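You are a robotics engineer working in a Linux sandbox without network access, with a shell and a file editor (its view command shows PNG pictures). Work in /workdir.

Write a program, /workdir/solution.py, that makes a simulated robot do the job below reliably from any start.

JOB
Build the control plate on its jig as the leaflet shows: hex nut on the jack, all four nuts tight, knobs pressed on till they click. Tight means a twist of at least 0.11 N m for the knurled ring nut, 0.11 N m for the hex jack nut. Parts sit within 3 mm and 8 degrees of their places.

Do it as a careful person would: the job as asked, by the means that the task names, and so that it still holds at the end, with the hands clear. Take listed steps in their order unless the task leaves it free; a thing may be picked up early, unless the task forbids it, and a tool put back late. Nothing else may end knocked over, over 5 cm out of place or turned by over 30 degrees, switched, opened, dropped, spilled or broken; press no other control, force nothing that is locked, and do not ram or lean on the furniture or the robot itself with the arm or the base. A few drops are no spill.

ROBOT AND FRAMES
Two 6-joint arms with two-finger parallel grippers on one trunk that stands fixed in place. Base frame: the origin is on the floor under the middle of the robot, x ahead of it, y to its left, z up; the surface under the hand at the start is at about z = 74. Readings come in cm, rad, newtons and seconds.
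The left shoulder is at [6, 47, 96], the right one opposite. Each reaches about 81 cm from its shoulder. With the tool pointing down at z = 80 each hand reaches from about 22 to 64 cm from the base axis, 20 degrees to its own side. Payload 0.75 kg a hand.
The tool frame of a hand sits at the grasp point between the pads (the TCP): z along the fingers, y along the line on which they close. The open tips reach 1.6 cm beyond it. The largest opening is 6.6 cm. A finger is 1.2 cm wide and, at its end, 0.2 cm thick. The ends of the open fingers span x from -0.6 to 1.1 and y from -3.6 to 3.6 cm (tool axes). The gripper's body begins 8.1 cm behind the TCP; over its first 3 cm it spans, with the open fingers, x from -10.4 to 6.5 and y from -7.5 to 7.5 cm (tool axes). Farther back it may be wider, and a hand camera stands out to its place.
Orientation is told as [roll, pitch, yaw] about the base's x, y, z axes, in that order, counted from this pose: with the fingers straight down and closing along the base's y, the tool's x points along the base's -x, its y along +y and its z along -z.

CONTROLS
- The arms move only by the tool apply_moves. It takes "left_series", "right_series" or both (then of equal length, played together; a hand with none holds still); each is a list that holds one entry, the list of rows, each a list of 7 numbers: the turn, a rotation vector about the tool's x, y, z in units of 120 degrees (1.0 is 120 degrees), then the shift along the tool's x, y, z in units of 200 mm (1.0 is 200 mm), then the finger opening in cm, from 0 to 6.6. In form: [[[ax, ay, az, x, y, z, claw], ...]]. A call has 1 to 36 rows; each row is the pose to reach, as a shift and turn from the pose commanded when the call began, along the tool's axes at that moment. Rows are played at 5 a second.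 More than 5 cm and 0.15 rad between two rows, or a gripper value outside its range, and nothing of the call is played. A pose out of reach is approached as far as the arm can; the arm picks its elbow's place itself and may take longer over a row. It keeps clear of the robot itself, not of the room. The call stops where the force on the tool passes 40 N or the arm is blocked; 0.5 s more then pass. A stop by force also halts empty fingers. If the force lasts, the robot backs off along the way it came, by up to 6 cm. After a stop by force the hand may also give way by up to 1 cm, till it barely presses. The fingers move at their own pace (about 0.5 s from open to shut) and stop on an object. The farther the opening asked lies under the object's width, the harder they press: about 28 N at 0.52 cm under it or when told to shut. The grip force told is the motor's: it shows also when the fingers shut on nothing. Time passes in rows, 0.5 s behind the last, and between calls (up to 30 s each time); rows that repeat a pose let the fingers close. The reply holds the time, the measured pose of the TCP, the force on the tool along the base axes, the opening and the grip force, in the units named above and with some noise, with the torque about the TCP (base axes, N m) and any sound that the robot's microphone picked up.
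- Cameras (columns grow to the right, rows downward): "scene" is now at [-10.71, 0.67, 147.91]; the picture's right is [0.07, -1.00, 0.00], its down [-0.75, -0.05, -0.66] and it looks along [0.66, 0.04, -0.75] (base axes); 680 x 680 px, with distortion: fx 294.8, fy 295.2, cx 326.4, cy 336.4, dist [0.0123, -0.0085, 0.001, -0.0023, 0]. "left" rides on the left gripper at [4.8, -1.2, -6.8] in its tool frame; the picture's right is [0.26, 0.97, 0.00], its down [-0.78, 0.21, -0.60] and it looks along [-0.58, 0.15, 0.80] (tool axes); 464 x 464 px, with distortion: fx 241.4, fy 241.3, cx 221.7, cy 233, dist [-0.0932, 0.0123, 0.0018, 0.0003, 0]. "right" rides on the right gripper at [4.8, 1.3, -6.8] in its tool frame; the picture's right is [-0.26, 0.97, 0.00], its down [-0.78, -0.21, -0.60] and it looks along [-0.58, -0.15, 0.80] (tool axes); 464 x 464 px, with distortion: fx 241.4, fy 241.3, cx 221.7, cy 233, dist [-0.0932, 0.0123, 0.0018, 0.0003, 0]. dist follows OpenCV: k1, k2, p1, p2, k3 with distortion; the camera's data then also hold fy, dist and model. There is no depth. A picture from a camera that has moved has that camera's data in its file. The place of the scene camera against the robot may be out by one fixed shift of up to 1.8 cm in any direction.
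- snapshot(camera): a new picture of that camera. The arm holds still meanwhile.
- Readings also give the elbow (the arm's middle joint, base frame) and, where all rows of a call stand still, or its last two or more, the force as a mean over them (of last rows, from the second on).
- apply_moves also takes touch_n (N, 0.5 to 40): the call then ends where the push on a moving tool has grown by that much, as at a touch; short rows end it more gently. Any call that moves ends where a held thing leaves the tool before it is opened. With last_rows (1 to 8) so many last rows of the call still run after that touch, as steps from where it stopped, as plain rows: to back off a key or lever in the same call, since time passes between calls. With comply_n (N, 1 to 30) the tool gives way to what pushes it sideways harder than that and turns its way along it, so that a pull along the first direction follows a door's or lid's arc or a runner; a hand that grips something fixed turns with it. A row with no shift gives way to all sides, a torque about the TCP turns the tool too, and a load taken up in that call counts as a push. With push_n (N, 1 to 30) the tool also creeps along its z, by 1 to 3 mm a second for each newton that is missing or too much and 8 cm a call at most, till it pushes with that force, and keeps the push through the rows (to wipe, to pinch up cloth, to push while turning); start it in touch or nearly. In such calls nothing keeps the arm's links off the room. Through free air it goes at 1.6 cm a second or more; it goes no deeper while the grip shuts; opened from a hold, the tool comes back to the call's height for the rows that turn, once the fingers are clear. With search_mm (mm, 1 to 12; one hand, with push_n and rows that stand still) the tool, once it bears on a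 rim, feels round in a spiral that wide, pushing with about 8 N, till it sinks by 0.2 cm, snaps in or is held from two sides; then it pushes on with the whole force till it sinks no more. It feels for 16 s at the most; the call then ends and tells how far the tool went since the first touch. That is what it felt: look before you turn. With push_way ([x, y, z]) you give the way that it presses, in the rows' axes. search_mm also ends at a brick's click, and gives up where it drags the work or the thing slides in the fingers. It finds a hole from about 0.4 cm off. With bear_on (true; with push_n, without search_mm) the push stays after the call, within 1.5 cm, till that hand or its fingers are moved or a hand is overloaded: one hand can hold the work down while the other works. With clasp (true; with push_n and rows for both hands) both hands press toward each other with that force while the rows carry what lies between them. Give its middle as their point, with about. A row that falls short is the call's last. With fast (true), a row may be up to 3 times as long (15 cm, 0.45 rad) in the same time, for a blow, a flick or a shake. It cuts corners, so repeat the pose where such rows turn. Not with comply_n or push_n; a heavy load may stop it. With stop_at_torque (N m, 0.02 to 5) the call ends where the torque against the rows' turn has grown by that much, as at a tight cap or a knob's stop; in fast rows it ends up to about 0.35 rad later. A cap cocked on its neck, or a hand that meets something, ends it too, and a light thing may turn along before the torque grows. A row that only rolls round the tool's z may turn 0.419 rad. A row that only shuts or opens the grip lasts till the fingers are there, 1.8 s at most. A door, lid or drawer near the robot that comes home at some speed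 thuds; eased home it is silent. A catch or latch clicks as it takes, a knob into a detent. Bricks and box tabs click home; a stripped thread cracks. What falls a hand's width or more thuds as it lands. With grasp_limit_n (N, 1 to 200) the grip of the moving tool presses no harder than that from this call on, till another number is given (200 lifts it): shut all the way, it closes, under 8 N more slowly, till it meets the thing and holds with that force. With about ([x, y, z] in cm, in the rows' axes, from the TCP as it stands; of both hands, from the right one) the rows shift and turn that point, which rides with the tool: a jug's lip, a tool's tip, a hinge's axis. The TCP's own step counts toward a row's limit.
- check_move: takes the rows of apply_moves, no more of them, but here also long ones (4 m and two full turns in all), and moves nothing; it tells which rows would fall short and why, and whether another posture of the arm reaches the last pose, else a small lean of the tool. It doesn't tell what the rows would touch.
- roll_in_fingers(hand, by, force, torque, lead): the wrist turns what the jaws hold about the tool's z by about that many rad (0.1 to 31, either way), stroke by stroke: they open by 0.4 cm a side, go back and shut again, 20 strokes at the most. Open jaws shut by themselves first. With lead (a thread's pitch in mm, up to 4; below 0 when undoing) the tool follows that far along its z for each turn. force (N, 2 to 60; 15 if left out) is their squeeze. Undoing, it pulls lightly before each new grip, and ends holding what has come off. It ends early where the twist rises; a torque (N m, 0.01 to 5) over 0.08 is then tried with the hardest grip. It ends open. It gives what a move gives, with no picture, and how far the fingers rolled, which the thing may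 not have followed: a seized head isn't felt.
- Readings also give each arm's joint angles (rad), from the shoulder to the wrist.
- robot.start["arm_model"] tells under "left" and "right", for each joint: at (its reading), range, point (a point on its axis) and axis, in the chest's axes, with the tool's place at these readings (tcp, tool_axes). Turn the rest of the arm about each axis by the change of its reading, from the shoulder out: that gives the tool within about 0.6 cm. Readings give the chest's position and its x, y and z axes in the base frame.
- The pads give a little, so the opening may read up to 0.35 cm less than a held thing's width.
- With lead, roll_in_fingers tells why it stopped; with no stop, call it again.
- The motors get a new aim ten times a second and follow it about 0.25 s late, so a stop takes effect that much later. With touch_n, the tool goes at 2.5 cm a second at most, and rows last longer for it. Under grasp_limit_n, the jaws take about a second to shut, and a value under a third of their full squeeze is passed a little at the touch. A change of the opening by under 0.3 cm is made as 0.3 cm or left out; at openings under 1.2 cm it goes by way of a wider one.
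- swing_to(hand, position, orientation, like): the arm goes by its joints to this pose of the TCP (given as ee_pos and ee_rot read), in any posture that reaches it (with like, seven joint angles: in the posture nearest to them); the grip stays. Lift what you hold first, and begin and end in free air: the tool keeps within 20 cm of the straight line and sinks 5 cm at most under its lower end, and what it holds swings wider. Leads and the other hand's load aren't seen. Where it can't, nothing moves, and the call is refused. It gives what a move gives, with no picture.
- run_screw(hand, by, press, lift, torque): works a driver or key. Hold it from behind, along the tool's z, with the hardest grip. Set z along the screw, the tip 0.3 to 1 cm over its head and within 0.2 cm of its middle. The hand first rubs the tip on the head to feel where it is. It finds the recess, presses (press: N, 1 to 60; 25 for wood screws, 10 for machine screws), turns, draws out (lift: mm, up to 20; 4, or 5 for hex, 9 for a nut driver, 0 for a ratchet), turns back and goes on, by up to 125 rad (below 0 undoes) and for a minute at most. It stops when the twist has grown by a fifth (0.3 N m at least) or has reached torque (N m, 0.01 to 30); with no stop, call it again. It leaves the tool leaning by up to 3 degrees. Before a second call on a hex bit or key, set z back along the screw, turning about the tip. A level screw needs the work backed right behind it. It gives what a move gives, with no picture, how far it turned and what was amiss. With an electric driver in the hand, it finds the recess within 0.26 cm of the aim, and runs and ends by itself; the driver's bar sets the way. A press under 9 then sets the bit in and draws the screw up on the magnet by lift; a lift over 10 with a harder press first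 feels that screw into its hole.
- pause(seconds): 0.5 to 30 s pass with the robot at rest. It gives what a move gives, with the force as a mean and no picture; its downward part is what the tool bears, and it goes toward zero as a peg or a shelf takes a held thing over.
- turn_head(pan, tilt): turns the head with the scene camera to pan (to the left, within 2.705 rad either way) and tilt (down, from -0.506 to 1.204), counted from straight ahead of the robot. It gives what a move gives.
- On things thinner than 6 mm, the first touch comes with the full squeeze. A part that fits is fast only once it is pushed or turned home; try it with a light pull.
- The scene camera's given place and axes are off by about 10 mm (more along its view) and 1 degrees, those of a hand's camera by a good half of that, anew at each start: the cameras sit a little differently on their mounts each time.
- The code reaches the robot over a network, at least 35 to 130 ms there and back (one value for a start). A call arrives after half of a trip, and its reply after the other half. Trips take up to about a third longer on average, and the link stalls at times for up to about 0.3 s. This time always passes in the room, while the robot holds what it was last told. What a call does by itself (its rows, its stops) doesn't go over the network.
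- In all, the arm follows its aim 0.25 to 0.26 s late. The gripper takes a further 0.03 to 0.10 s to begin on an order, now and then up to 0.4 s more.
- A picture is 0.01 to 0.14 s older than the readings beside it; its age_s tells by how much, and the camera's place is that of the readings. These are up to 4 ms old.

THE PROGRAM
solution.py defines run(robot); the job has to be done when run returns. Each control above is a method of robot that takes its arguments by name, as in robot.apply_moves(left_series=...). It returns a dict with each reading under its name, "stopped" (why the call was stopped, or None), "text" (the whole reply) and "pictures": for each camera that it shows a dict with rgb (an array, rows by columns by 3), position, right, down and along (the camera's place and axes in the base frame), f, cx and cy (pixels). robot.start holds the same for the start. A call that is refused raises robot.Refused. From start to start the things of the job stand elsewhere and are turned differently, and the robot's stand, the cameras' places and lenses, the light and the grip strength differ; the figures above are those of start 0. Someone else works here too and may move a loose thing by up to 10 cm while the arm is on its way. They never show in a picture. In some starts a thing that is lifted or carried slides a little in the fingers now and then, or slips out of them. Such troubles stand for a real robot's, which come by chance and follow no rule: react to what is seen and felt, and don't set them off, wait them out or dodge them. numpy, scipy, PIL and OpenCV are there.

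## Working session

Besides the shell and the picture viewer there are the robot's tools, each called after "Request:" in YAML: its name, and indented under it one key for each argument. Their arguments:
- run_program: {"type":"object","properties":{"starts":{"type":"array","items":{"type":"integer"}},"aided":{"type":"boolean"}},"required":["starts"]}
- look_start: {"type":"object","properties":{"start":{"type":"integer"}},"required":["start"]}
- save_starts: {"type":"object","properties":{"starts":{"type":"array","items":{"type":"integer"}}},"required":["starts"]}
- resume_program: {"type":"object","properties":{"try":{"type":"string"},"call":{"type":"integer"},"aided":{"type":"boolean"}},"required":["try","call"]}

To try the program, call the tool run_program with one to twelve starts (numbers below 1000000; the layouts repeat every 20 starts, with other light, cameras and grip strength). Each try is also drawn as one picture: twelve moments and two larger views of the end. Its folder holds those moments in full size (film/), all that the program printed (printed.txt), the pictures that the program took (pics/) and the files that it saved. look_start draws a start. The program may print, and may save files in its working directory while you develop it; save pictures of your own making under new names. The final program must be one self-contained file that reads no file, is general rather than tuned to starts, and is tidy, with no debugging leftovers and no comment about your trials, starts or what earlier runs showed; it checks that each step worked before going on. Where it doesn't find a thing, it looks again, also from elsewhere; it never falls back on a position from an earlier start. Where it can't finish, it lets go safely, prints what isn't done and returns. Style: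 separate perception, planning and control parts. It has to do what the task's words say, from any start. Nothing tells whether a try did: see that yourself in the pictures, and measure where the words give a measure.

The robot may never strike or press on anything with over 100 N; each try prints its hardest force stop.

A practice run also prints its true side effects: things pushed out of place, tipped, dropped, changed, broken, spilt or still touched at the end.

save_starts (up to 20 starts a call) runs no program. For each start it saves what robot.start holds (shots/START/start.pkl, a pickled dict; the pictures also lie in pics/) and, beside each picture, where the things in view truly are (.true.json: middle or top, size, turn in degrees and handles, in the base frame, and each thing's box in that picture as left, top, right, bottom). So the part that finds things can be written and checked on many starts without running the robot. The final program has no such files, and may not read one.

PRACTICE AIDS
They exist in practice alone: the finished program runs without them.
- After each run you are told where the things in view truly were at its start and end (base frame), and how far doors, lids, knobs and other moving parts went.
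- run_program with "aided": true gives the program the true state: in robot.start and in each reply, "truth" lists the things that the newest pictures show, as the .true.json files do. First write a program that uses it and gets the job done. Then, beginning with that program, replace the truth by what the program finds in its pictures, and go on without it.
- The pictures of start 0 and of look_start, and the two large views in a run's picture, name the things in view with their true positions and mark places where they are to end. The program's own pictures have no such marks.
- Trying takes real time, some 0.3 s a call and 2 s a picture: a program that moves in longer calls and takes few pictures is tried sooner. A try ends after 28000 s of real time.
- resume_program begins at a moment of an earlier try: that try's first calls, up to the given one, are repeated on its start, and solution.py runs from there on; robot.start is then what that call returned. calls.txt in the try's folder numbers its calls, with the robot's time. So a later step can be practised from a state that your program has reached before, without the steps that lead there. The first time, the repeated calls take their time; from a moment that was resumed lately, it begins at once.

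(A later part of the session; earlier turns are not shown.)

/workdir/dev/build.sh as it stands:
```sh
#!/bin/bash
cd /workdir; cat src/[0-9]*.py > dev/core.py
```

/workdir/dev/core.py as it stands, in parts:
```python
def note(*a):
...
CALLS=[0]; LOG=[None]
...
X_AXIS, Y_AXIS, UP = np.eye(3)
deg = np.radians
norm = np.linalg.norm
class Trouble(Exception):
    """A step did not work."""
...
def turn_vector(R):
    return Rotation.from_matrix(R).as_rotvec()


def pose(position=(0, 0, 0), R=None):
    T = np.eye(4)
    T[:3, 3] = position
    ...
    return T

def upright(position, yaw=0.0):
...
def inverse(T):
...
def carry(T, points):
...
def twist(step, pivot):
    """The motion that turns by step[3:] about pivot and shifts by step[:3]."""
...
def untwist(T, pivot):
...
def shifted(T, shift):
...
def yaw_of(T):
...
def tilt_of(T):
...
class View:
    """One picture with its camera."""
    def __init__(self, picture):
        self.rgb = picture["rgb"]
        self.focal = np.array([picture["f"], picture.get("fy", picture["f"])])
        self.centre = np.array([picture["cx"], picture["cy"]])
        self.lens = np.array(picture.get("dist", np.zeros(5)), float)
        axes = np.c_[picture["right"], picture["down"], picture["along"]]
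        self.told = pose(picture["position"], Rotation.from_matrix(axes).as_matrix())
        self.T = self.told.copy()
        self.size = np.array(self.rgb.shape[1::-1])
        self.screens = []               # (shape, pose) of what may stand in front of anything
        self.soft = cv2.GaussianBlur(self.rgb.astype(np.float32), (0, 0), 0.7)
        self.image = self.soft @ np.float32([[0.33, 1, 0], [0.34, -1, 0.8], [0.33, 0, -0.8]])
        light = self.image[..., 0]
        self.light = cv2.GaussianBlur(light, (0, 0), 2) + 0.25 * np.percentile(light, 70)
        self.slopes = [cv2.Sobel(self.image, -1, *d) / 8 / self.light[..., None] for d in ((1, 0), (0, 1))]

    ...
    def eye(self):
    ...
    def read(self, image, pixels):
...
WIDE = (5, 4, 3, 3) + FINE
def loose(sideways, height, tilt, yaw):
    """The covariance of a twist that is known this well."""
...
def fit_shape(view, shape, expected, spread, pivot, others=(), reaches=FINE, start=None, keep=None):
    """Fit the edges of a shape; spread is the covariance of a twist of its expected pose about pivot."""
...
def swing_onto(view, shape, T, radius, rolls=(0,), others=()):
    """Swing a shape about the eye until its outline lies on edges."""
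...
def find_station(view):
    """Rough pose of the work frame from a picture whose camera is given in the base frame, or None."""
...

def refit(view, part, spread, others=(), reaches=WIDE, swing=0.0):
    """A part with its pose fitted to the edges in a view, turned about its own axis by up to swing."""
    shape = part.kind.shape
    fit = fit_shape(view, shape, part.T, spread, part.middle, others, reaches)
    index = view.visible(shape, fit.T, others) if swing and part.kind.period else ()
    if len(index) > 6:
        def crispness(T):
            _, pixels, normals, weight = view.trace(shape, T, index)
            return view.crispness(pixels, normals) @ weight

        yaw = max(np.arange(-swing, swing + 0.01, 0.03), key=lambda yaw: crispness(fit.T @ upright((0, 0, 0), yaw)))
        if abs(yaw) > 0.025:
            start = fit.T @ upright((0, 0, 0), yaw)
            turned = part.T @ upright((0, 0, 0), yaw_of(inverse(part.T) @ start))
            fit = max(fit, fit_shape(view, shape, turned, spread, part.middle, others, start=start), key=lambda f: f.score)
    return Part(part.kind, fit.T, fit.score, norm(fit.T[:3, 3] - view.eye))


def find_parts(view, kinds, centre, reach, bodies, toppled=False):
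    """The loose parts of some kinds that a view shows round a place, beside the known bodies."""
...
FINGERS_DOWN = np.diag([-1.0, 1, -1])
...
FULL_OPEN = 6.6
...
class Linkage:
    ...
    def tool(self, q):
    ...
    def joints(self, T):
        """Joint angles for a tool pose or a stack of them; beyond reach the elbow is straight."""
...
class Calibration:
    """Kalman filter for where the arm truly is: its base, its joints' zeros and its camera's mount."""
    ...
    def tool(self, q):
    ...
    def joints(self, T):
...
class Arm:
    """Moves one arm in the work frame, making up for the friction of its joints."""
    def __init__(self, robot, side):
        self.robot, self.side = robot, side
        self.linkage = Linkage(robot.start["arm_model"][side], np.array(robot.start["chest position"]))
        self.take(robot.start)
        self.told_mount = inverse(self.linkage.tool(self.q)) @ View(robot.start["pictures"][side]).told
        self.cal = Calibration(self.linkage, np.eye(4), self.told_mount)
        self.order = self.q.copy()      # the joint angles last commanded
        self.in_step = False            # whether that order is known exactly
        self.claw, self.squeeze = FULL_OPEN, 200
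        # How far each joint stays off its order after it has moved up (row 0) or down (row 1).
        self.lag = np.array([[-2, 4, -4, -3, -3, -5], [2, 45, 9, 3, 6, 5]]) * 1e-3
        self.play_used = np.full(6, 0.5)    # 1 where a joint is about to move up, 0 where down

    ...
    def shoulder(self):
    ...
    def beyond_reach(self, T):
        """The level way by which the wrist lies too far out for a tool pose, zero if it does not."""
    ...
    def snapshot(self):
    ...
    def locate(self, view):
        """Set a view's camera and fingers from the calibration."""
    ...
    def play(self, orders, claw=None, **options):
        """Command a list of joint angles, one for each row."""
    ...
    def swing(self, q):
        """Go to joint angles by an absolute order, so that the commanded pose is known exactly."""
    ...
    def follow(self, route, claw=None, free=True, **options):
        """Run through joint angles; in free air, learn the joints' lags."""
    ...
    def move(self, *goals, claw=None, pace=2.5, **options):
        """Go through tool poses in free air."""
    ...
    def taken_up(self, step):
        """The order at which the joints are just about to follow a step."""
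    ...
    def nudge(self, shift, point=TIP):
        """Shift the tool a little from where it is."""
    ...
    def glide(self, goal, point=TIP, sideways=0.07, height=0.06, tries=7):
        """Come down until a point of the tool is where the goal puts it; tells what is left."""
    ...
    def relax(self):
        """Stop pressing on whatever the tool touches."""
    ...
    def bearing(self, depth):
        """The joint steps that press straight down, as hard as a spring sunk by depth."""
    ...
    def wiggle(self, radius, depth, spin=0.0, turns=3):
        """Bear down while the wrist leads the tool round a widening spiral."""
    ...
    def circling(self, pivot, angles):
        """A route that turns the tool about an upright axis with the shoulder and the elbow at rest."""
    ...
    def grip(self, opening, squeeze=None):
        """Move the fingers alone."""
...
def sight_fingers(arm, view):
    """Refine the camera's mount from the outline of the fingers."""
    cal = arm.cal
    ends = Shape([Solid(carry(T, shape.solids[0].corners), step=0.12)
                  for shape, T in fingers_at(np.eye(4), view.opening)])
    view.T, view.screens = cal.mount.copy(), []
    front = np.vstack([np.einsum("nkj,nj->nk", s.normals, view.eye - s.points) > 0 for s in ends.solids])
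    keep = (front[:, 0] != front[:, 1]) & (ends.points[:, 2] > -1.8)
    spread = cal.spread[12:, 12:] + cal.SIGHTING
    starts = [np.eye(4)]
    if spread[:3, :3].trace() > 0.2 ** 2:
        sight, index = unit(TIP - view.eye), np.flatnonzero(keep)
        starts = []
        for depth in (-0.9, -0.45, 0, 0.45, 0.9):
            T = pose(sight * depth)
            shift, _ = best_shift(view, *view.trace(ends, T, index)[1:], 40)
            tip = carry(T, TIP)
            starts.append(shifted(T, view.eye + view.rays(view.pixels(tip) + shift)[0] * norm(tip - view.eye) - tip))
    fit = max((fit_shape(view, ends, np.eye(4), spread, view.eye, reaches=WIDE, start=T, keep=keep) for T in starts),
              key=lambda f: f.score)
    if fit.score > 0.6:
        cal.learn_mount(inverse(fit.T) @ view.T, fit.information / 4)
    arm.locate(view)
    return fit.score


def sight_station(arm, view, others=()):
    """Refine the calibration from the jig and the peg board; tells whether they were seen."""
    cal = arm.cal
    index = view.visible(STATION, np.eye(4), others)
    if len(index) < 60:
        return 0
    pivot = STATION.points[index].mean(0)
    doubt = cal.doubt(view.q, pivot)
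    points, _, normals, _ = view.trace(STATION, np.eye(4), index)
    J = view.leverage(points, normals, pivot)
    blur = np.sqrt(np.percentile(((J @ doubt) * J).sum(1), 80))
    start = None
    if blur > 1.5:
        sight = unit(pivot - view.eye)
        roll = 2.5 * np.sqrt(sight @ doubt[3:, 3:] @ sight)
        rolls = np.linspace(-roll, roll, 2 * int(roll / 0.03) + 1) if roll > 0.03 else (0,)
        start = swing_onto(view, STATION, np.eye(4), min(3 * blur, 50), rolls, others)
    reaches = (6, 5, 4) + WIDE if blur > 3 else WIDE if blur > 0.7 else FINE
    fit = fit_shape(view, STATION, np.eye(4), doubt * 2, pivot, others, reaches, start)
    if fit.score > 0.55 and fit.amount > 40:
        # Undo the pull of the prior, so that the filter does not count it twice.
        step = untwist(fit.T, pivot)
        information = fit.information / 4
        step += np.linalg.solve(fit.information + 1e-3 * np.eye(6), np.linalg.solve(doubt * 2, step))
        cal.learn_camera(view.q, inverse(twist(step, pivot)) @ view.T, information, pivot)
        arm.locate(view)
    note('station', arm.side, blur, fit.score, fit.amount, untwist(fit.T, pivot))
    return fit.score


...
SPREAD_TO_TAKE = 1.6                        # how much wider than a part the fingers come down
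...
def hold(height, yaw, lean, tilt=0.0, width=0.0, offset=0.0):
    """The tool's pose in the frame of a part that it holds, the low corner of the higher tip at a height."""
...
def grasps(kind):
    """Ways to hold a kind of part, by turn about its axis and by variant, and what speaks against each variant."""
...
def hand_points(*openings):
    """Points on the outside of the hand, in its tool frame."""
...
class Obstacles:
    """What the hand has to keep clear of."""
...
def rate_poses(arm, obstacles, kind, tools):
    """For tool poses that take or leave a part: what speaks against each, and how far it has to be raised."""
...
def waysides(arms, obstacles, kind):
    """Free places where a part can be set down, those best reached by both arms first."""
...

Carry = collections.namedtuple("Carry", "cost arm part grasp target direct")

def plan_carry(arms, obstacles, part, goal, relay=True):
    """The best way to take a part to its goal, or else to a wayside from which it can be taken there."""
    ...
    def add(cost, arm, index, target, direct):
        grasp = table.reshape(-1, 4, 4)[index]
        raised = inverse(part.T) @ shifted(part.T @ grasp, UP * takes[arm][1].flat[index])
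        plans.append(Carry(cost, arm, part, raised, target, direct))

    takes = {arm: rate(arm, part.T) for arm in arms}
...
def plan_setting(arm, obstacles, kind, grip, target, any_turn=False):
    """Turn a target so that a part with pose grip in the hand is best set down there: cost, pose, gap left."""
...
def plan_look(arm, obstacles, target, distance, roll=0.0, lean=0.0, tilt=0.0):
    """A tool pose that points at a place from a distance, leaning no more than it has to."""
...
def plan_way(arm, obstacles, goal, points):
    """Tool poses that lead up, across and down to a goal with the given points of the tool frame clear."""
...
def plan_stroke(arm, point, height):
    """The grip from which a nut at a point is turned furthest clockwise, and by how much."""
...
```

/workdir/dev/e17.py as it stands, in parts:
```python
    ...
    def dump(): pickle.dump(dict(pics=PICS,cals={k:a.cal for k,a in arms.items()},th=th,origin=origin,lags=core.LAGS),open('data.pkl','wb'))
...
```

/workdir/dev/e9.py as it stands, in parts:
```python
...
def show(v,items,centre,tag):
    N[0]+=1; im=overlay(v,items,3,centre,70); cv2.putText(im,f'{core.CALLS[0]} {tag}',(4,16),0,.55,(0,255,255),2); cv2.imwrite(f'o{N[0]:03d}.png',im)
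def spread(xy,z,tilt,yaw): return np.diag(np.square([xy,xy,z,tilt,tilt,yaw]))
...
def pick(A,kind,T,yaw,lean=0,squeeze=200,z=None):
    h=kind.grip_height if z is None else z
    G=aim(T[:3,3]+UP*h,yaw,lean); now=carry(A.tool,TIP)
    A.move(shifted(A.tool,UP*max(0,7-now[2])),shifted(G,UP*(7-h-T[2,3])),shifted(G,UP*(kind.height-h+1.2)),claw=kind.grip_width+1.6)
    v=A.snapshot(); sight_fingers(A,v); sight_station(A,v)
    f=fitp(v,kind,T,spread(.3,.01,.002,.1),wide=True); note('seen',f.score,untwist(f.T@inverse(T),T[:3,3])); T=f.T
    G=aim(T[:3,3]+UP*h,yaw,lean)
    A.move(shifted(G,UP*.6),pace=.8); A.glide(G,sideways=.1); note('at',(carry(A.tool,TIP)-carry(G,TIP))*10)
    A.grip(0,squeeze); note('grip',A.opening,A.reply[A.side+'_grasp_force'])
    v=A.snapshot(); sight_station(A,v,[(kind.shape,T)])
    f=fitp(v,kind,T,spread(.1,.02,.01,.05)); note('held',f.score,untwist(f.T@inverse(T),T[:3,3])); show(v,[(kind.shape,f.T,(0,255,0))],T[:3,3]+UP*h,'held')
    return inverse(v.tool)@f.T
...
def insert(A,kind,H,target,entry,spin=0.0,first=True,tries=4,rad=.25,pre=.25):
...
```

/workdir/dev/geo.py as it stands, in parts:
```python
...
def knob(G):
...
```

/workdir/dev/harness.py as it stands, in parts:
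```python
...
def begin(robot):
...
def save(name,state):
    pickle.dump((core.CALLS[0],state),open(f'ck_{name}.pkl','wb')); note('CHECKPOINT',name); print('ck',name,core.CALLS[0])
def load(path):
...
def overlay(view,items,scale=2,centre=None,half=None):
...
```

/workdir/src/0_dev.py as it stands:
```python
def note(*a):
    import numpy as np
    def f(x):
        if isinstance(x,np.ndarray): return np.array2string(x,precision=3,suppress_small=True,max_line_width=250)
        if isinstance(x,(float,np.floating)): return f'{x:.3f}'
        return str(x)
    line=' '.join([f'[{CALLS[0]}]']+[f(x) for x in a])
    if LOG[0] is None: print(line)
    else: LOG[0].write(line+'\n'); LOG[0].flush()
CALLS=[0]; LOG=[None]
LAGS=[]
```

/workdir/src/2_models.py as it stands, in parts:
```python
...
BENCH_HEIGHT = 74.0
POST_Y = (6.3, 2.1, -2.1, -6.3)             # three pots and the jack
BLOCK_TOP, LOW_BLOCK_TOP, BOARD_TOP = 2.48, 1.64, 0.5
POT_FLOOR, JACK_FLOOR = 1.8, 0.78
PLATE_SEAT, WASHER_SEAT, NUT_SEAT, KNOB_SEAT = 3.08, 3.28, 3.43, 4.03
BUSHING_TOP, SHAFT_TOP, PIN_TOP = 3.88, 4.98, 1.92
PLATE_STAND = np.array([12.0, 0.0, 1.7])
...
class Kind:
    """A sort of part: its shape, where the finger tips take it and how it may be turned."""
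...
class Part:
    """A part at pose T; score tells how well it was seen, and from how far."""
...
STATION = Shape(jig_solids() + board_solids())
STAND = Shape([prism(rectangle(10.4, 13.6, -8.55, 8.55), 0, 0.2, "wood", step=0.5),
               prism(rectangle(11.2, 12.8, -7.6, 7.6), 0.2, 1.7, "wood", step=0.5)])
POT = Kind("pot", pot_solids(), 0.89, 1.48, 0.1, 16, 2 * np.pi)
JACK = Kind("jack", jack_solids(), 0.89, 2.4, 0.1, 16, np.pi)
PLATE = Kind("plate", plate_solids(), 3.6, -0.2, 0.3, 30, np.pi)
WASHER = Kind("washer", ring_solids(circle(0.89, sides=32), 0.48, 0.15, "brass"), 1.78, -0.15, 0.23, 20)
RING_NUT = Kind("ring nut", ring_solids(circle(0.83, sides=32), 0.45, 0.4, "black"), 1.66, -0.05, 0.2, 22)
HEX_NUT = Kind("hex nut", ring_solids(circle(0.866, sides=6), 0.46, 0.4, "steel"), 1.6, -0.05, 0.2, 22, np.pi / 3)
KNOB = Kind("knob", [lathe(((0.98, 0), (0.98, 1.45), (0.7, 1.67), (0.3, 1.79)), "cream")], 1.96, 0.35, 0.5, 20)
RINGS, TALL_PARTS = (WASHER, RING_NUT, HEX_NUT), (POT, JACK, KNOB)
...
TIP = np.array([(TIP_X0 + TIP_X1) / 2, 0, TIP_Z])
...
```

```bash
cd /workdir; python3 - <<'E'
p='src/7_plan.py'; s=open(p).read()
s=s.replace('"cost arm part grasp target direct")','"cost arm part grasp touch target direct")')
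s=s.replace('''        grasp = table.reshape(-1, 4, 4)[index]
        raised = inverse(part.T) @ shifted(part.T @ grasp, UP * takes[arm][1].flat[index])
        plans.append(Carry(cost, arm, part, raised, target, direct))
''','''        lift = takes[arm][1].flat[index]
        grasp = inverse(part.T) @ shifted(part.T @ table.reshape(-1, 4, 4)[index], UP * lift)
        plans.append(Carry(cost, arm, part, grasp, lift > 0 and kind in RINGS, target, direct))
''')
open(p,'w').write(s)
p='src/2_models.py'; s=open(p).read()
s=s.replace('''POT = Kind(''','''FIXTURES = [(STATION, np.eye(4)), (STAND, np.eye(4))]
POT = Kind(''')
open(p,'w').write(s)
E
cat >> src/6_see.py <<'E'


def sight_held(view, kind, grip, others):
    """The pose in the tool frame of a part that is held, where it was or where it has slid to."""
    part = Part(kind, view.tool @ grip)
    frame = np.kron(np.eye(2), view.tool[:3, :3])
    fits = []
    for spread in ((0.06, 0.04, 0.03, 0.015, 0.02, 0.03), (0.3, 0.05, 0.2, 0.03, 0.15, 0.08)):
        fits.append(refit(view, part, frame @ np.diag(np.square(spread)) @ frame.T, others))
    best = fits[fits[1].score > fits[0].score + 0.04]
    note('held', kind.name, fits[0].score, fits[1].score, untwist(inverse(grip) @ inverse(view.tool) @ best.T, np.zeros(3)))
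    SHOW(view, [best], 'held')
    return inverse(view.tool) @ best.T, best.score


class Bench:
    """What is known to lie where."""

    def __init__(self):
        self.loose, self.built = [], []

    def bodies(self, *without):
        return [part.body for part in self.built + self.loose if part not in without]

    def take_in(self, view, kinds, centre, reach, toppled=False):
        """Bring the loose parts of some kinds up to date from a view round a place."""
        sought = [part for part in self.loose if part.kind in kinds]
        found = find_parts(view, kinds, centre, reach, FIXTURES + self.bodies(*sought), toppled)
        for old in sought:
            distance = norm(old.middle - view.eye)
            rivals = [new for new in found if norm(new.middle - old.middle) < 1.4]
            if rivals and old.distance and distance > 1.4 * old.distance:
                found = [new for new in found if new not in rivals]
            elif rivals or distance < 24 and norm((old.middle - centre)[:2]) < reach / 2:
                self.loose.remove(old)
        self.loose += found
        note('found', centre, [(p.kind.name, p.T[:3, 3].round(1).tolist(), round(np.degrees(yaw_of(p.T))), round(np.degrees(tilt_of(p.T))), round(float(p.edges), 2), round(float(p.score), 2)) for p in found])
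        SHOW(view, found, 'found', False)
E
cat >> src/0_dev.py <<'E'
SHOWN=[None]
def SHOW(*a):
    if SHOWN[0]: SHOWN[0](*a)
E
cat > src/8_job.py <<'E'


# ============================================================ control: handling the parts

class Hands:
    """Both arms at the bench; one works while the other waits aside."""

    def __init__(self, robot, bench):
        self.robot, self.bench = robot, bench
        self.arms = [Arm(robot, side) for side in ("left", "right")]
        self.arm = None                     # the one at work
        self.held, self.grip = None, None   # the kind of part in it, and its pose in the tool frame

    def nearest_arm(self, point):
        return min(self.arms, key=lambda arm: norm((point - arm.shoulder)[:2]))

    def obstacles(self, *without):
        return Obstacles(FIXTURES + self.bench.bodies(*without))

    @property
    def load(self):
        return Part(self.held, self.arm.tool @ self.grip)

    @staticmethod
    def waiting_place(arm):
        side = np.sign(arm.linkage.shoulder[1])
        return arm.cal.base @ upright((27, 36 * side, BENCH_HEIGHT + 22), -0.5 * side) @ hold(0, 0, 0)

    def park(self):
        if self.arm:
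            self.go(self.arm, self.waiting_place(self.arm), FULL_OPEN)
            self.arm.swing(self.arm.order)
            self.arm = None

    def go(self, arm, goal, claw=None):
        """Take a hand to a pose, over everything that lies between."""
        if arm is not self.arm:
            self.park()
            self.arm = arm
        points = hand_points(arm.opening, arm.opening if claw is None else claw)
        if self.held:
            points = np.vstack([points, carry(self.grip, self.held.shape.points[::3])])
        way = plan_way(arm, self.obstacles(), shifted(goal, -arm.beyond_reach(goal)), points)
        if not arm.in_step:
            arm.move(way[0])
            arm.swing(arm.order)
        if self.held:
            arm.move(*way)
        else:
            arm.move(*way, claw=claw, pace=4, fast=True)

    def rise(self, height):
        T = shifted(self.arm.tool, UP * height)
        self.arm.move(shifted(T, -self.arm.beyond_reach(T) * 0.5), pace=0.8)

    def look(self, *beside):
        """A picture from the hand at work, with its calibration brought up to date."""
        view = self.arm.snapshot()
        if not self.held:
            sight_fingers(self.arm, view)
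        hiding = self.bench.bodies() + [part.body for part in beside] + ([self.load.body] if self.held else [])
        sight_station(self.arm, view, hiding)
        return view

    def look_at(self, arm, point, distance, *attitude):
        self.go(arm, plan_look(arm, self.obstacles(), point, distance, *attitude), FULL_OPEN)
        return self.look()

    def calibrate(self, arm):
        """Learn from the fingers and the station where an arm and its camera truly are."""
        for roll in (0, 1.2, -1.2):
            arm.cal = Calibration(arm.linkage, arm.cal.base, arm.told_mount)
            self.go(arm, plan_look(arm, self.obstacles(), np.zeros(3), 18, roll), 1.5)
            for opening in (1.5, 3.5, FULL_OPEN):
                arm.grip(opening)
                view = arm.snapshot()
                sight_fingers(arm, view)
            view.T = inverse(arm.cal.base) @ view.T
            station = find_station(view)
            if station is None:
                continue
            arm.cal.base = inverse(station)
            arm.locate(view)
            sight_station(arm, view)
            middle = np.array([0, 2.5 * np.sign(arm.shoulder[1]), 1])
            views = [self.look_at(arm, middle, distance, *deg(attitude)) for distance, *attitude in
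                     ((12, -70, 12, 0), (10, -140, 0, 12), (9, 0, 25, -12), (10, 140, 15, 0), (8, 70, 0, 12), (7, 0, 0, 0))]
            if all(view.placed for view in views[-3:]):
                return
        raise Trouble("the jig is not to be seen")

    def pick(self, plan):
        arm, part, kind = plan.arm, plan.part, plan.part.kind
        top = carry(part.T, kind.shape.corners)[:, 2].max()
        goal = part.T @ plan.grasp
        self.go(arm, shifted(goal, UP * (top + 1.2 - carry(goal, TIP)[2])), kind.grip_width + SPREAD_TO_TAKE)
        view, others = self.look(), FIXTURES + self.bench.bodies(part)
        tilt = 0.002 if tilt_of(part.T) < 0.03 else 0.05
        seen = refit(view, part, loose(0.25, 0.01 + tilt, tilt, 0.1), others, shift=12)
        note('seen', kind.name, seen.score, untwist(seen.T @ inverse(part.T), part.middle))
        SHOW(view, [seen], 'seen')
        if seen.score < 0.45:
            raise Trouble(f"the {kind.name} is no longer where it was")
        part.T = seen.T
        goal = part.T @ plan.grasp
        arm.move(shifted(goal, UP * 0.7), pace=0.8)
        miss = arm.glide(shifted(goal, UP * 0.1 * plan.touch), sideways=0.1)
        if abs(miss[2]) > 0.3:
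            raise Trouble(f"the fingers did not get down round the {kind.name}")
        for _ in range(3 * plan.touch):
            arm.nudge(-UP * 0.1)
        arm.grip(0)
        note('grip', miss, arm.opening, arm.reply[arm.side + '_grasp_force'], arm.tip)
        if not -0.32 < arm.opening - kind.grip_width < 0.15:
            raise Trouble(f"the fingers missed the {kind.name}")
        self.bench.loose.remove(part)
        self.held, self.grip = kind, inverse(arm.tool) @ part.T
        self.grip[1, 3] -= carry(self.grip, UP * kind.grip_height)[1] * (kind is not PLATE)
        self.look_at_load()
        self.rise(2.5)

    def look_at_load(self):
        if self.arm.opening < self.held.grip_width - 0.45:
            raise Trouble(f"the {self.held.name} has left the fingers")
        self.grip, score = sight_held(self.look(), self.held, self.grip, FIXTURES + self.bench.bodies())
        return score

    def lower(self, target, gap, gates, slack):
        """Lower the held part past the heights at which it may catch; tells whether it got home."""
        arm, point, floor = self.arm, self.grip[:3, 3], target[2, 3] + gap
        spin = {JACK: 0.04, PLATE: 0.015}.get(self.held, 0)

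        def height():
            return self.load.T[2, 3]

        def come_to(z):
            goal = shifted(target @ inverse(self.grip), UP * (z - target[2, 3]))
            if height() > z + 0.7:
                arm.move(shifted(goal, UP * 0.45), pace=0.35)
            arm.glide(goal, point, 0.06, 0.08)

        for gate in gates:
            come_to(gate + 0.1)
            a = self.load.T[:3, 3] - target[:3, 3] * [1, 1, 0]
            arm.nudge(UP * min(gate - 0.2 - height(), -0.05), point)
            b = height()
            if height() > gate - 0.13:
                arm.wiggle(0.25, 0.1, spin)
            note('gate', gate, a, b, self.load.T[:3, 3] - target[:3, 3] * [1, 1, 0], arm.force)
            if height() > gate - 0.13 and height() > floor + slack:
                return False
        if not gates or height() > floor + 0.9 and self.held is not KNOB:
            come_to(floor + 0.1 + slack * bool(gates))
        stuck = 0
        while height() > floor + 0.06 and stuck < 2:
            before = height()
            step = min(before - floor + 0.03, 0.35)
            arm.nudge(-UP * step, point)
            if before - height() < 0.5 * step and gates:
                arm.wiggle(0.12, 0.05, spin, 2)
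            stuck += before - height() < 0.07
            note('home', floor, self.load.T[:3, 3] - target[:3, 3] * [1, 1, 0], arm.force)
        return height() < floor + slack

    def put(self, target, gates=(), slack=0.3):
        """Set the held part down, let it go and see how it sits."""
        arm, kind, obstacles = self.arm, self.held, self.obstacles()
        above = max([target[2, 3], *gates]) + 0.8 - target[2, 3]

        def plan():
            cost, turned, gap = plan_setting(arm, obstacles, kind, self.grip, target, kind.period is None)
            if np.isinf(cost):
                raise Trouble(f"the {kind.name} cannot be set down as it is held")
            return turned, gap, shifted(turned @ inverse(self.grip), UP * above)

        turned, gap, hover = plan()
        self.go(arm, hover)
        for _ in range(4):
            self.look_at_load()
            turned, gap, better = plan()
            if norm(untwist(better @ inverse(hover), arm.tip) * [1, 1, 1, 8, 8, 8]) > 0.3:
                arm.move(shifted(better, UP * 0.5), better, pace=0.6)
                self.look_at_load()
                turned, gap, better = plan()
            if self.lower(turned, gap, gates, slack):
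                break
            hover = better
            arm.move(shifted(arm.tool, UP * (above + 0.5 + target[2, 3] - self.load.T[2, 3])), hover, pace=0.6)
        else:
            raise Trouble(f"the {kind.name} does not go into its place")
        part = Part(kind, shifted(turned, UP * max(0, self.load.T[2, 3] - gap - target[2, 3])))
        self.let_go()
        view = self.look(part)
        seen = refit(view, part, loose(0.08 if gates else 0.2, 0.15 if gates else 0.01, 0.04 if gates else 0.002, 0.08),
                     FIXTURES + self.bench.bodies())
        note('put', kind.name, seen.score, seen.T[:3, 3], turn_vector(seen.T[:3, :3] @ turned[:3, :3].T))
        SHOW(view, [seen], 'put')
        return seen

    def let_go(self):
        self.arm.relax()
        self.held = None
        self.arm.grip(self.arm.opening + 1.2)
        self.rise(2.6)

    def screw_down(self, nut):
        """Turn a nut down stroke by stroke until it is tight."""
        arm, turned = self.nearest_arm(nut.middle), 0.0
        opening = nut.kind.grip_width + 0.95
        while turned < 70:
            start, arc = plan_stroke(arm, nut.T[:3, 3], max(nut.T[2, 3], NUT_SEAT + 0.1))
            if nut.kind is HEX_NUT and arc > 3:
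                skew = (yaw_of(start @ pose(R=FINGERS_DOWN)) - yaw_of(nut.T)) % nut.kind.period
                start, arc = twist(np.r_[0, 0, 0, -UP * skew], nut.middle) @ start, arc - skew
            if turned == 0:
                self.go(arm, shifted(start, UP * 2.5), opening)
            arm.move(shifted(start, UP * 0.6), pace=0.8, fast=True)
            miss = arm.glide(start, sideways=0.09)
            arm.grip(0)
            note('regrip', miss, arm.opening, arm.tip)
            if not -0.35 < arm.opening - nut.kind.grip_width < 0.2:
                raise Trouble(f"the fingers missed the {nut.kind.name}")
            arm.play([arm.taken_up(arm.bearing(0.2) * [0, 1, 0, 0, 0, 0]) + arm.bearing(0.2)])
            slow = nut.T[2, 3] < NUT_SEAT + 0.14 or turned > 24
            before = arm.tool
            route = arm.circling(nut.middle, -np.linspace(0, arc, int(arc / (0.13 if slow else 0.36)) + 2)[1:])
            stopped = arm.follow(route, free=False, fast=not slow, stop_at_torque=0.13)
            turned += arc
            note('stroke', slow, arc, turned, stopped, arm.q[5], arm.moment, arm.tip, arm.force, arm.opening)
            nut.T = nut.T @ upright((0, 0, 0), yaw_of(arm.tool @ inverse(before)))
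            arm.grip(opening)
            self.rise(0.7)
            view = self.look()
            seen = refit(view, nut, loose(0.04, 0.12, 0.02, 0.15), FIXTURES + self.bench.bodies(nut))
            note('nut', seen.score, seen.T[:3, 3], np.degrees(tilt_of(seen.T)), yaw_of(inverse(nut.T) @ seen.T))
            SHOW(view, [seen], 'nut')
            nut.T = upright(seen.T[:3, 3], yaw_of(seen.T))
            if stopped and nut.T[2, 3] < NUT_SEAT + 0.1:
                self.rise(2.2)
                return
        raise Trouble(f"the {nut.kind.name} does not get tight")

    def press_home(self, knob):
        """Press a knob down with shut fingers until it clicks."""
        arm = self.nearest_arm(knob.middle)
        table = knob.T @ upright((0, 0, KNOB.height - KNOB.grip_height)) @ grasps(KNOB)[0]
        cost, _ = rate_poses(arm, self.obstacles(knob), KNOB, table)
        goal = table.reshape(-1, 4, 4)[cost.argmin()]
        self.go(arm, shifted(goal, UP * 1.0), 0)
        arm.glide(shifted(goal, UP * 0.15))
        clicked = False
        for _ in range(22):
            stopped = arm.play([arm.order + arm.bearing(0.3)] * 2)
            clicked = "heard" in arm.reply["text"]
            note('press', arm.tip, arm.force, stopped, clicked)
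            if stopped or clicked:
                break
        arm.relax()
        self.rise(1.5)
        arm.grip(3.2)
        view = self.look()
        seen = refit(view, knob, loose(0.05, 0.2, 0.02, 0.02), FIXTURES + self.bench.bodies(knob))
        note('knob', seen.score, seen.T[:3, 3])
        SHOW(view, [seen], 'knob')
        knob.T = seen.T
        if not clicked:
            raise Trouble("the knob does not click")


# ============================================================ the job

Step = collections.namedtuple("Step", "kind place gates slack")
STEPS = ([Step(POT, (0, y, POT_FLOOR), [BLOCK_TOP], 0.2) for y in POST_Y[:3]]
         + [Step(JACK, (0, POST_Y[3], JACK_FLOOR), [LOW_BLOCK_TOP], 0.2),
            Step(PLATE, (0, 0, PLATE_SEAT), [SHAFT_TOP, BUSHING_TOP], 0.2)]
         + [Step(WASHER, (0, y, WASHER_SEAT), [SHAFT_TOP, BUSHING_TOP], 0.2) for y in POST_Y[:3]]
         + [Step(WASHER, (0, POST_Y[3], WASHER_SEAT), [BUSHING_TOP], 0.2)]
         + [Step(RING_NUT, (0, y, 3.65), [SHAFT_TOP], 0.3) for y in POST_Y[:3]]
         + [Step(HEX_NUT, (0, POST_Y[3], 3.65), [BUSHING_TOP], 0.25)]
         + [Step(KNOB, (0, y, 4.2), [SHAFT_TOP], 0.35) for y in POST_Y[:3]])
BENCH_SPOTS = [(-9, 22), (9, 24), (12, 8), (-9, 6), (-9, -10), (10, -8)]
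BOARD_SPOTS = [(0, -18), (8, -18)]


class Job:
    """Builds the control plate step by step."""

    def __init__(self, robot):
        self.robot, self.bench = robot, Bench()
        self.hands = Hands(robot, self.bench)
        self.done = 0

    def set_up(self):
        hands = self.hands
        for arm in hands.arms:
            arm.swing(arm.cal.joints(hands.waiting_place(arm)))
        station = find_station(View(self.robot.start["pictures"]["scene"]))
        for pan in (0, 0.35, -0.35):
            if station is None:
                self.robot.turn_head(pan=pan, tilt=0.9)
                station = find_station(View(self.robot.snapshot(camera="scene")["pictures"]["scene"]))
        if station is None:
            raise Trouble("the jig is not to be seen")
        self.bench.loose.append(Part(PLATE, pose(PLATE_STAND)))
        base = inverse(station)
        for arm in hands.arms:
            arm.cal.base = base
            hands.calibrate(arm)
            base = arm.cal.base
            for x, y in BENCH_SPOTS:
                if (y > 0) == (arm.side == "left"):
                    self.survey((x, y), TALL_PARTS, 19, arm=arm)
        for spot in BOARD_SPOTS:
            self.survey(spot, RINGS, 8, arm=arm)

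    def survey(self, spot, kinds, distance, roll=0.0, arm=None):
        point = np.array([*spot[:2], 0.0])
        view = self.hands.look_at(arm or self.hands.nearest_arm(point), point, distance, roll)
        self.bench.take_in(view, kinds, point, 1.1 * distance + 1)

    def search(self, kind):
        """Look over the bench until a loose part of a kind is known."""
        spots = BOARD_SPOTS * (kind in RINGS) + BENCH_SPOTS
        for distance, roll in ((8 if kind in RINGS else 19, 0.0), (13, 1.6), (13, -1.6)):
            for spot in spots:
                if any(part.kind is kind for part in self.bench.loose):
                    return
                self.survey(spot, RINGS if kind in RINGS else TALL_PARTS, distance, roll)
        raise Trouble(f"no {kind.name} is to be found")

    def plan(self, step):
        """The best carry of any part that suits a step, seen from near by."""
        hands, checked = self.hands, []
        for _ in range(8):
            self.search(step.kind)
            parts = checked or [part for part in self.bench.loose if part.kind is step.kind]
            plan = min((plan_carry(hands.arms, hands.obstacles(part), part, pose(step.place)) for part in parts),
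                       key=lambda plan: plan.cost)
            note('plan', step.kind.name, plan.cost, plan.arm.side, plan.part.T[:3, 3], np.degrees(np.arccos(-(plan.part.T @ plan.grasp)[2, 2])), plan.touch, plan.direct, plan.target[:3, 3])
            if checked or step.kind is PLATE:
                if np.isinf(plan.cost):
                    raise Trouble(f"the {step.kind.name} cannot be taken")
                return plan
            self.survey(plan.part.middle, RINGS + TALL_PARTS, 7, arm=plan.arm)
            checked = [part for part in self.bench.loose
                       if part.kind is step.kind and norm(part.middle - plan.part.middle) < 2]
        raise Trouble(f"no {step.kind.name} is to be found")

    def fit(self, step):
        """Bring a part to its place on the jig."""
        plan = self.plan(step)
        self.hands.pick(plan)
        if not plan.direct:
            part = self.hands.put(plan.target, [PIN_TOP] * int(plan.target[2, 3] > 1))
            self.bench.loose.append(part)
            return None
        part = self.hands.put(plan.target, step.gates, step.slack)
        miss = part.T[:3, 3] - step.place
        if part.score < 0.4 or norm(miss[:2]) > 0.25 or miss[2] > step.slack + 0.05 or tilt_of(part.T) > deg(7):
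            self.bench.loose.append(part)
            raise Trouble(f"the {step.kind.name} does not sit right")
        return part

    def recover(self):
        """Get the hand empty and clear."""
        hands = self.hands
        if hands.held and hands.arm.opening > hands.held.grip_width - 0.45:
            hands.rise(2.5)
            place = waysides(hands.arms, hands.obstacles(), hands.held)[0]
            self.bench.loose.append(hands.put(place))
        elif hands.arm:
            if not hands.held:
                hands.arm.grip(hands.arm.opening + 1.2)
            hands.held = None
            hands.rise(2.5)

    def work(self, step):
        part = None
        for _ in range(7):
            try:
                if part is None:
                    part = self.fit(step)
                    if part is None:
                        continue
                    self.bench.built.append(part)
                    CHECK(self, 'p')
                if step.kind in (RING_NUT, HEX_NUT):
                    self.hands.screw_down(part)
                if step.kind is KNOB:
                    self.hands.press_home(part)
                return
            except Trouble as trouble:
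                note('TROUBLE', trouble)
                self.recover()
        raise Trouble(f"the {step.kind.name} could not be fitted")

    def build(self):
        while self.done < len(STEPS):
            note('STEP', self.done, STEPS[self.done].kind.name)
            self.work(STEPS[self.done])
            self.done += 1
            CHECK(self, 's')
        self.hands.park()
E
cat >> src/0_dev.py <<'E'
CHECKS=[None]
def CHECK(*a):
    if CHECKS[0]: CHECKS[0](*a)
E
python3 - <<'E'
p='/workdir/src/6_see.py'; s=open(p).read()
s=s.replace('''    """Refine the calibration from the jig and the peg board; tells whether they were seen."""''','''    """Refine the calibration from the jig and the peg board, if the view shows them."""''')
s=s.replace('''    if len(index) < 60:
        return 0
''','''    if len(index) < 60:
        return
''')
s=s.replace('''        arm.locate(view)
    note('station', arm.side, blur, fit.score, fit.amount, untwist(fit.T, pivot))
    return fit.score
''','''        arm.locate(view)
        view.placed = True
    note('station', arm.side, blur, fit.score, fit.amount, untwist(fit.T, pivot))
''')
s=s.replace('''    arm.locate(view)
    return fit.score
''','''    arm.locate(view)
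''')
s="\n\n# ============================================================ perception: the arms' true places, and what lies where\n"+s
open(p,'w').write(s)
p='/workdir/src/3_view.py'; s=open(p).read()
s=s.replace('''        self.screens = []  ''','''        self.placed = False             # whether the station has confirmed the camera's pose
        self.screens = []  ''')
open(p,'w').write(s)
p='/workdir/src/4_find.py'; s=open(p).read()
s=s.replace('''def refit(view, part, spread, others=(), reaches=WIDE, swing=0.0):
    """A part with its pose fitted to the edges in a view, turned about its own axis by up to swing."""
    shape = part.kind.shape
    fit = fit_shape(view, shape, part.T, spread, part.middle, others, reaches)
''','''def refit(view, part, spread, others=(), reaches=WIDE, swing=0.0, shift=0):
    """A part fitted to the edges in a view, sought up to shift pixels away and turned by up to swing."""
    shape = part.kind.shape
    start = swing_onto(view, shape, part.T, shift, others=others) if shift else None
    fit = fit_shape(view, shape, part.T, spread, part.middle, others, reaches, start)
''')
open(p,'w').write(s)
E
cat > dev/main.py <<'E'
from harness import *
import traceback,json
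def shown(view,parts,tag,crop=True):
    items=[(p.kind.shape,p.T,(0,255,0)) for p in parts]
    if crop and parts[0].kind is not PLATE: im=overlay(view,items,3,parts[0].middle,70 if parts[0].kind in RINGS else 90); im=cv2.resize(im,(420,420),interpolation=cv2.INTER_AREA)
    else: im=overlay(view,items,1)
    cv2.putText(im,f'{core.CALLS[0]} {tag}',(4,16),0,.55,(0,255,255),2); cv2.imwrite(f'o{core.CALLS[0]:04d}_{tag}.jpg',im,[1,88])
    d=dict(T=view.T,tool=view.tool,opening=view.opening,parts=[(p.kind.name,p.T) for p in parts],bodies=[(p.kind.name,p.T) for p in JOB[0].bench.built],loose=[(p.kind.name,p.T) for p in JOB[0].bench.loose],focal=view.focal,centre=view.centre,lens=view.lens,png=cv2.imencode('.png',view.rgb)[1])
    pickle.dump(d,open(f'v{core.CALLS[0]:04d}_{tag}.pkl','wb'))
KINDS={k.name:k for k in RINGS+TALL_PARTS+(PLATE,)}
def kind_of(n): return KINDS[n]
core.Kind.__reduce__=lambda s:(kind_of,(s.name,))
JOB=[None]
def check(job,tag):
    for a in job.hands.arms: a.reply={k:v for k,v in a.reply.items() if k!='pictures'}
    pickle.dump((core.CALLS[0],job),open(f'ck{core.CALLS[0]:04d}_{tag}{job.done}.pkl','wb')); note('CHECKPOINT',tag,job.done,'t',job.robot.last.get('time_s'),'cpu',time.process_time())
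def start(robot,path=None):
    robot=begin(robot); core.SHOWN[0]=shown; core.CHECKS[0]=check
    if path:
        job=load(path); job.robot=job.hands.robot=robot
        for a in job.hands.arms: a.robot=robot
    else: job=Job(robot)
    JOB[0]=job
    return job
def run(robot,last=99):
    path=None
    if robot.start['time_s']>0:
        s=os.getcwd().split('start')[-1]; path=json.load(open('/workdir/dev/resume.json'))[s]
    job=start(robot,path)
    try:
        if not path: job.set_up(); check(job,'s')
        job.build(); note('DONE')
    except Exception as e:
        note('FAILED',traceback.format_exc()); print('FAILED at',job.done,repr(e))
E
cat > solution.py <<'E'
import sys; sys.path.insert(0,'/workdir/dev')
from main import run
E
dev/build.sh; python3 -c "
import sys; sys.path.insert(0,'dev'); import main"; python3 -m pyflakes dev/core.py 2>&1 | head
```

```text
python3.13: No module named pyflakes
```

Request:
run_program:
  starts: [15,12,0]

```text
start 15: the program ran to its end; ended at 126 s after 73 calls; force stops 0; side effects: cp pot1 is still touched; picture: runs/026_start15/film.png
truly, at the start (base frame, cm): control pot middle [32.2, 4.2, 75.6], turned -60.0 degrees; control pot middle [28.6, -13.4, 75.6], turned -144.0 degrees; control pot middle [34.3, -6.5, 75.6], turned 109.0 degrees; jack socket middle [34.2, 20.1, 75.5], turned 22.0 degrees; bare control plate middle [52.0, -10.0, 75.8], turned -90.0 degrees; brass washer middle [37.4, -25.9, 75.7], turned 90.0 degrees; brass washer middle [41.8, -25.9, 75.7], turned 90.0 degrees; brass washer middle [46.2, -25.9, 75.7], turned 90.0 degrees; brass washer middle [50.6, -25.9, 75.7], turned 90.0 degrees; knurled ring nut middle [37.4, -31.5, 75.8], turned 90.0 degrees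; knurled ring nut middle [41.8, -31.5, 75.8], turned 90.0 degrees; knurled ring nut middle [46.2, -31.5, 75.8], turned 90.0 degrees; hex jack nut middle [50.6, -31.5, 75.8], turned 90.0 degrees; cream dome knob middle [31.4, -0.3, 74.9], turned -91.0 degrees; cream dome knob middle [39.6, 9.7, 74.9], turned -68.0 degrees; cream dome knob middle [25.0, 5.8, 74.9], turned -26.0 degrees
truly, at the end (base frame, cm): control pot middle [32.1, 4.2, 75.6], turned -60.0 degrees; control pot middle [28.6, -13.4, 75.6], turned -144.0 degrees; control pot middle [34.3, -6.5, 75.6], turned 109.0 degrees; jack socket middle [34.2, 20.1, 75.5], turned 22.0 degrees; bare control plate middle [52.0, -10.0, 75.8], turned -90.0 degrees; brass washer middle [37.4, -25.9, 75.7], turned 90.0 degrees; brass washer middle [41.8, -25.9, 75.7], turned 90.0 degrees; brass washer middle [46.2, -25.9, 75.7], turned 90.0 degrees; brass washer middle [50.6, -25.9, 75.7], turned 90.0 degrees; knurled ring nut middle [37.4, -31.5, 75.8], turned 90.0 degrees; knurled ring nut middle [41.8, -31.5, 75.8], turned 90.0 degrees; knurled ring nut middle [46.2, -31.5, 75.8], turned 90.0 degrees; hex jack nut middle [50.6, -31.5, 75.8], turned 90.0 degrees; cream dome knob middle [31.4, -0.3, 74.9], turned -91.0 degrees; cream dome knob middle [39.6, 9.7, 74.9], turned -68.0 degrees; cream dome knob middle [25.0, 5.8, 74.9], turned -26.0 degrees
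FAILED at 0 TypeError('list indices must be integers or slices, not numpy.bool')

start 12: the program ran to its end; ended at 123 s after 72 calls; force stops 0; side effects: cp pot2 is still touched; picture: runs/026_start12/film.png
truly, at the start (base frame, cm): control pot middle [30.5, -1.4, 75.6], turned 99.0 degrees; control pot middle [25.1, -7.3, 75.6], turned -85.0 degrees; control pot middle [51.4, 21.9, 75.6], turned -19.0 degrees; jack socket middle [40.4, 19.0, 75.5], turned -23.0 degrees; bare control plate middle [52.0, 0.0, 75.8], turned -90.0 degrees; brass washer middle [37.4, -15.9, 75.7], turned 90.0 degrees; brass washer middle [41.8, -15.9, 75.7], turned 90.0 degrees; brass washer middle [46.1, -17.6, 74.6], turned 91.0 degrees; brass washer middle [50.7, -18.2, 74.6], turned 89.0 degrees; knurled ring nut middle [37.4, -21.5, 75.8], turned 90.0 degrees; knurled ring nut middle [41.8, -21.5, 75.8], turned 90.0 degrees; knurled ring nut middle [46.2, -21.5, 75.8], turned 90.0 degrees; hex jack nut middle [50.6, -21.5, 75.8], turned 90.0 degrees; cream dome knob middle [30.8, 23.7, 74.9], turned -116.0 degrees; cream dome knob middle [44.6, 23.3, 74.9], turned -19.0 degrees; cream dome knob middle [29.2, 6.2, 74.9], turned 116.0 degrees
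truly, at the end (base frame, cm): control pot middle [30.5, -1.4, 75.6], turned 99.0 degrees; control pot middle [25.1, -7.3, 75.7], turned -85.0 degrees; control pot middle [51.4, 21.9, 75.6], turned -19.0 degrees; bare control plate middle [52.0, 0.0, 75.8], turned -90.0 degrees; brass washer middle [37.4, -15.9, 75.7], turned 90.0 degrees; brass washer middle [41.8, -15.9, 75.7], turned 90.0 degrees; brass washer middle [46.1, -17.6, 74.6], turned 91.0 degrees; brass washer middle [50.7, -18.2, 74.6], turned 89.0 degrees; knurled ring nut middle [37.4, -21.5, 75.8], turned 90.0 degrees; knurled ring nut middle [41.8, -21.5, 75.8], turned 90.0 degrees; knurled ring nut middle [46.2, -21.5, 75.8], turned 90.0 degrees; hex jack nut middle [50.6, -21.5, 75.8], turned 90.0 degrees; cream dome knob middle [30.8, 23.7, 74.9], turned -116.0 degrees; cream dome knob middle [44.6, 23.3, 74.9], turned -19.0 degrees; cream dome knob middle [29.2, 6.2, 74.9], turned 116.0 degrees; yellow lead middle [33.5, -37.5, 74.2]
FAILED at 0 TypeError('list indices must be integers or slices, not numpy.bool')

start 0: the program ran to its end; ended at 119 s after 70 calls; force stops 0; side effects: cp pot1 is still touched; picture: runs/026_start0/film.png
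truly, at the start (base frame, cm): control pot middle [29.2, 15.0, 75.6], turned -15.0 degrees; control pot middle [29.8, -6.3, 75.6], turned 106.0 degrees; control pot middle [49.1, 36.2, 75.6], turned 136.0 degrees; jack socket middle [51.9, 22.1, 75.5], turned 4.0 degrees; bare control plate middle [52.0, 10.0, 75.8], turned -90.0 degrees; brass washer middle [37.3, -6.0, 75.7], turned 95.0 degrees; brass washer middle [41.8, -5.9, 75.7], turned 90.0 degrees; brass washer middle [47.1, -7.5, 74.6], turned 99.0 degrees; brass washer middle [50.6, -5.9, 75.7], turned 90.0 degrees; knurled ring nut middle [37.4, -11.5, 75.8], turned 90.0 degrees; knurled ring nut middle [41.8, -11.5, 75.8], turned 90.0 degrees; knurled ring nut middle [46.2, -11.5, 75.8], turned 90.0 degrees; hex jack nut middle [50.6, -11.5, 75.8], turned 90.0 degrees; cream dome knob middle [27.9, 20.5, 74.9], turned 30.0 degrees; cream dome knob middle [34.7, 24.0, 74.9], turned 161.0 degrees; cream dome knob middle [30.3, 5.9, 74.9], turned 87.0 degrees
truly, at the end (base frame, cm): control pot middle [29.2, 15.1, 75.6], turned -15.0 degrees; control pot middle [29.8, -6.3, 75.6], turned 106.0 degrees; bare control plate middle [52.0, 10.0, 75.8], turned -90.0 degrees; brass washer middle [50.6, -5.9, 75.7], turned 90.0 degrees; knurled ring nut middle [46.2, -11.5, 75.8], turned 90.0 degrees; hex jack nut middle [50.6, -11.5, 75.8], turned 90.0 degrees; cream dome knob middle [27.9, 20.5, 74.9], turned 30.0 degrees; cream dome knob middle [30.3, 5.9, 74.9], turned 87.0 degrees; blue lead middle [33.5, -39.0, 74.2]; yellow lead middle [33.5, -27.5, 74.2]; blue plug middle [44.4, -36.6, 74.5], turned -90.0 degrees; blue plug middle [44.4, -41.4, 74.5], turned -90.0 degrees; yellow plug middle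 [44.4, -29.9, 74.5], turned -90.0 degrees; yellow plug middle [44.4, -25.1, 74.5], turned -90.0 degrees; red pickup middle [28.5, 47.5, 75.0], turned -87.0 degrees; blue pickup middle [36.5, 47.5, 75.0], turned -94.0 degrees
FAILED at 0 TypeError('list indices must be integers or slices, not numpy.bool')
```

```bash
cd /workdir; sed -i 's/best = fits\[fits\[1\].score > fits\[0\].score + 0.04\]/best = fits[1] if fits[1].score > fits[0].score + 0.04 else fits[0]/' src/6_see.py
sed -i 's/plans.append(Carry(cost, arm, part, grasp, lift > 0 and kind in RINGS, target, direct))/plans.append(Carry(cost, arm, part, grasp, kind in RINGS and bool(lift > 0), target, direct))/' src/7_plan.py; dev/build.sh; grep -v station runs/026_start0/log.txt | cut -c1-400 | head -24; grep station runs/026_start0/log.txt | cut -c1-150 | sed -n '1,12p'
```

```text
[2] jig 0.950
[9] jig 0.768
[23] found [-9. 22.  0.] [('pot', [8.7, 25.8, -0.0], -132, 0, 0.58, 0.89), ('pot', [-10.6, 5.7, -0.0], 75, 0, 0.68, 1.06), ('knob', [-5.3, 14.0, -0.0], 0, 0, 0.78, 1.21), ('knob', [-12.1, 10.5, -0.0], -1, 0, 0.81, 1.17)]
[25] found [ 9. 24.  0.] [('jack', [11.9, 12.1, -0.0], 96, 0, 0.76, 1.22), ('pot', [8.7, 25.8, -0.0], -134, 0, 0.62, 1.1)]
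[27] found [12.  8.  0.] [('jack', [12.0, 12.1, 0.0], 95, 0, 0.74, 1.29), ('pot', [8.7, 25.8, -0.0], -133, 0, 0.68, 1.1)]
[29] found [-9.  6.  0.] [('knob', [-5.3, 14.0, -0.0], 0, 0, 0.65, 1.28), ('knob', [-12.1, 10.5, -0.0], 0, 0, 0.86, 1.48), ('pot', [-10.6, 5.6, -0.0], 75, 0, 0.64, 1.05)]
[38] jig 0.862
[52] found [ -9. -10.   0.] [('knob', [-9.7, -4.2, -0.0], 0, 0, 0.62, 1.2), ('pot', [-10.9, -16.5, -0.0], -164, 0, 0.59, 1.0)]
[54] found [10. -8.  0.] []
[56] found [  0. -18.   0.] [('washer', [1.8, -15.9, 1.6], 0, 0, 0.62, 1.0), ('washer', [-2.7, -16.0, 1.6], 0, 0, 0.77, 1.23), ('ring nut', [-2.6, -21.5, 1.6], 0, 0, 0.74, 1.2), ('ring nut', [1.8, -21.5, 1.6], 1, 0, 0.54, 0.81), ('washer', [7.1, -17.5, 0.5], 0, 0, 0.52, 0.93)]
[58] found [  8. -18.   0.] [('washer', [10.6, -15.9, 1.6], 0, 0, 0.62, 1.0), ('hex nut', [10.6, -21.5, 1.6], 0, 0, 0.68, 1.18), ('washer', [1.8, -16.0, 1.9], 0, 0, 0.85, 1.25), ('ring nut', [6.2, -21.5, 1.6], -1, 0, 0.65, 1.05), ('washer', [7.1, -17.5, 0.5], 0, 0, 0.57, 1.03)]
[58] CHECKPOINT s 0 t None cpu 25.207
[58] STEP 0 pot
[58] plan pot 0.002 left [-10.646   5.635  -0.   ] 0.008 False True [0.  6.3 1.8]
[62] found [-10.646   5.635   0.   ] [('knob', [-12.1, 10.5, 0.0], 0, 0, 0.69, 1.36), ('pot', [-10.6, 5.7, -0.0], 75, 0, 0.72, 1.2)]
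[62] plan pot 0.002 left [-10.649   5.668  -0.001] 0.010 False True [0.  6.3 1.8]
[64] seen pot 0.610 [-0.001 -0.014 -0.    -0.    -0.     0.002]
[69] grip [-0.017 -0.079  0.038] 0.720 27.800 [-10.651   5.689   1.412]
[70] FAILED Traceback (most recent call last):
  File "/workdir/dev/main.py", line 32, in run
    job.build(); note('DONE')
    ~~~~~~~~~^^
  File "/workdir/dev/core.py", line 1802, in build
    self.work(STEPS[self.done])
[9] station left 34.668 0.774 736.610 [-0.417 -0.084 -0.267  0.02  -0.037 -0.036]
[11] station left 2.713 0.738 722.076 [-0.083 -0.013 -0.01   0.007 -0.003 -0.   ]
[13] station left 1.035 0.794 604.091 [ 0.017 -0.077  0.06  -0.001 -0.003  0.   ]
[15] station left 1.112 0.762 811.325 [ 0.061  0.065 -0.004  0.001 -0.006  0.003]
[17] station left 0.558 0.839 367.802 [0.    0.036 0.035 0.003 0.002 0.   ]
[19] station left 0.675 0.788 487.406 [-0.009 -0.058 -0.006 -0.    -0.002 -0.002]
[21] station left 0.546 0.782 665.832 [-0.013  0.05   0.034 -0.001  0.002 -0.   ]
[23] station left 0.875 0.863 175.010 [-0.079 -0.108  0.03  -0.001  0.002 -0.   ]
[25] station left 0.826 0.791 129.417 [ 0.024 -0.025  0.004  0.    -0.001 -0.   ]
[27] station left 0.450 0.765 291.821 [-0.02  -0.028  0.002 -0.001  0.    -0.   ]
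[29] station left 0.315 0.754 860.324 [-0.005 -0.    -0.013 -0.    -0.001 -0.001]
[38] station right 35.928 0.694 772.751 [-0.003  0.008  0.001 -0.004  0.    -0.001]
```

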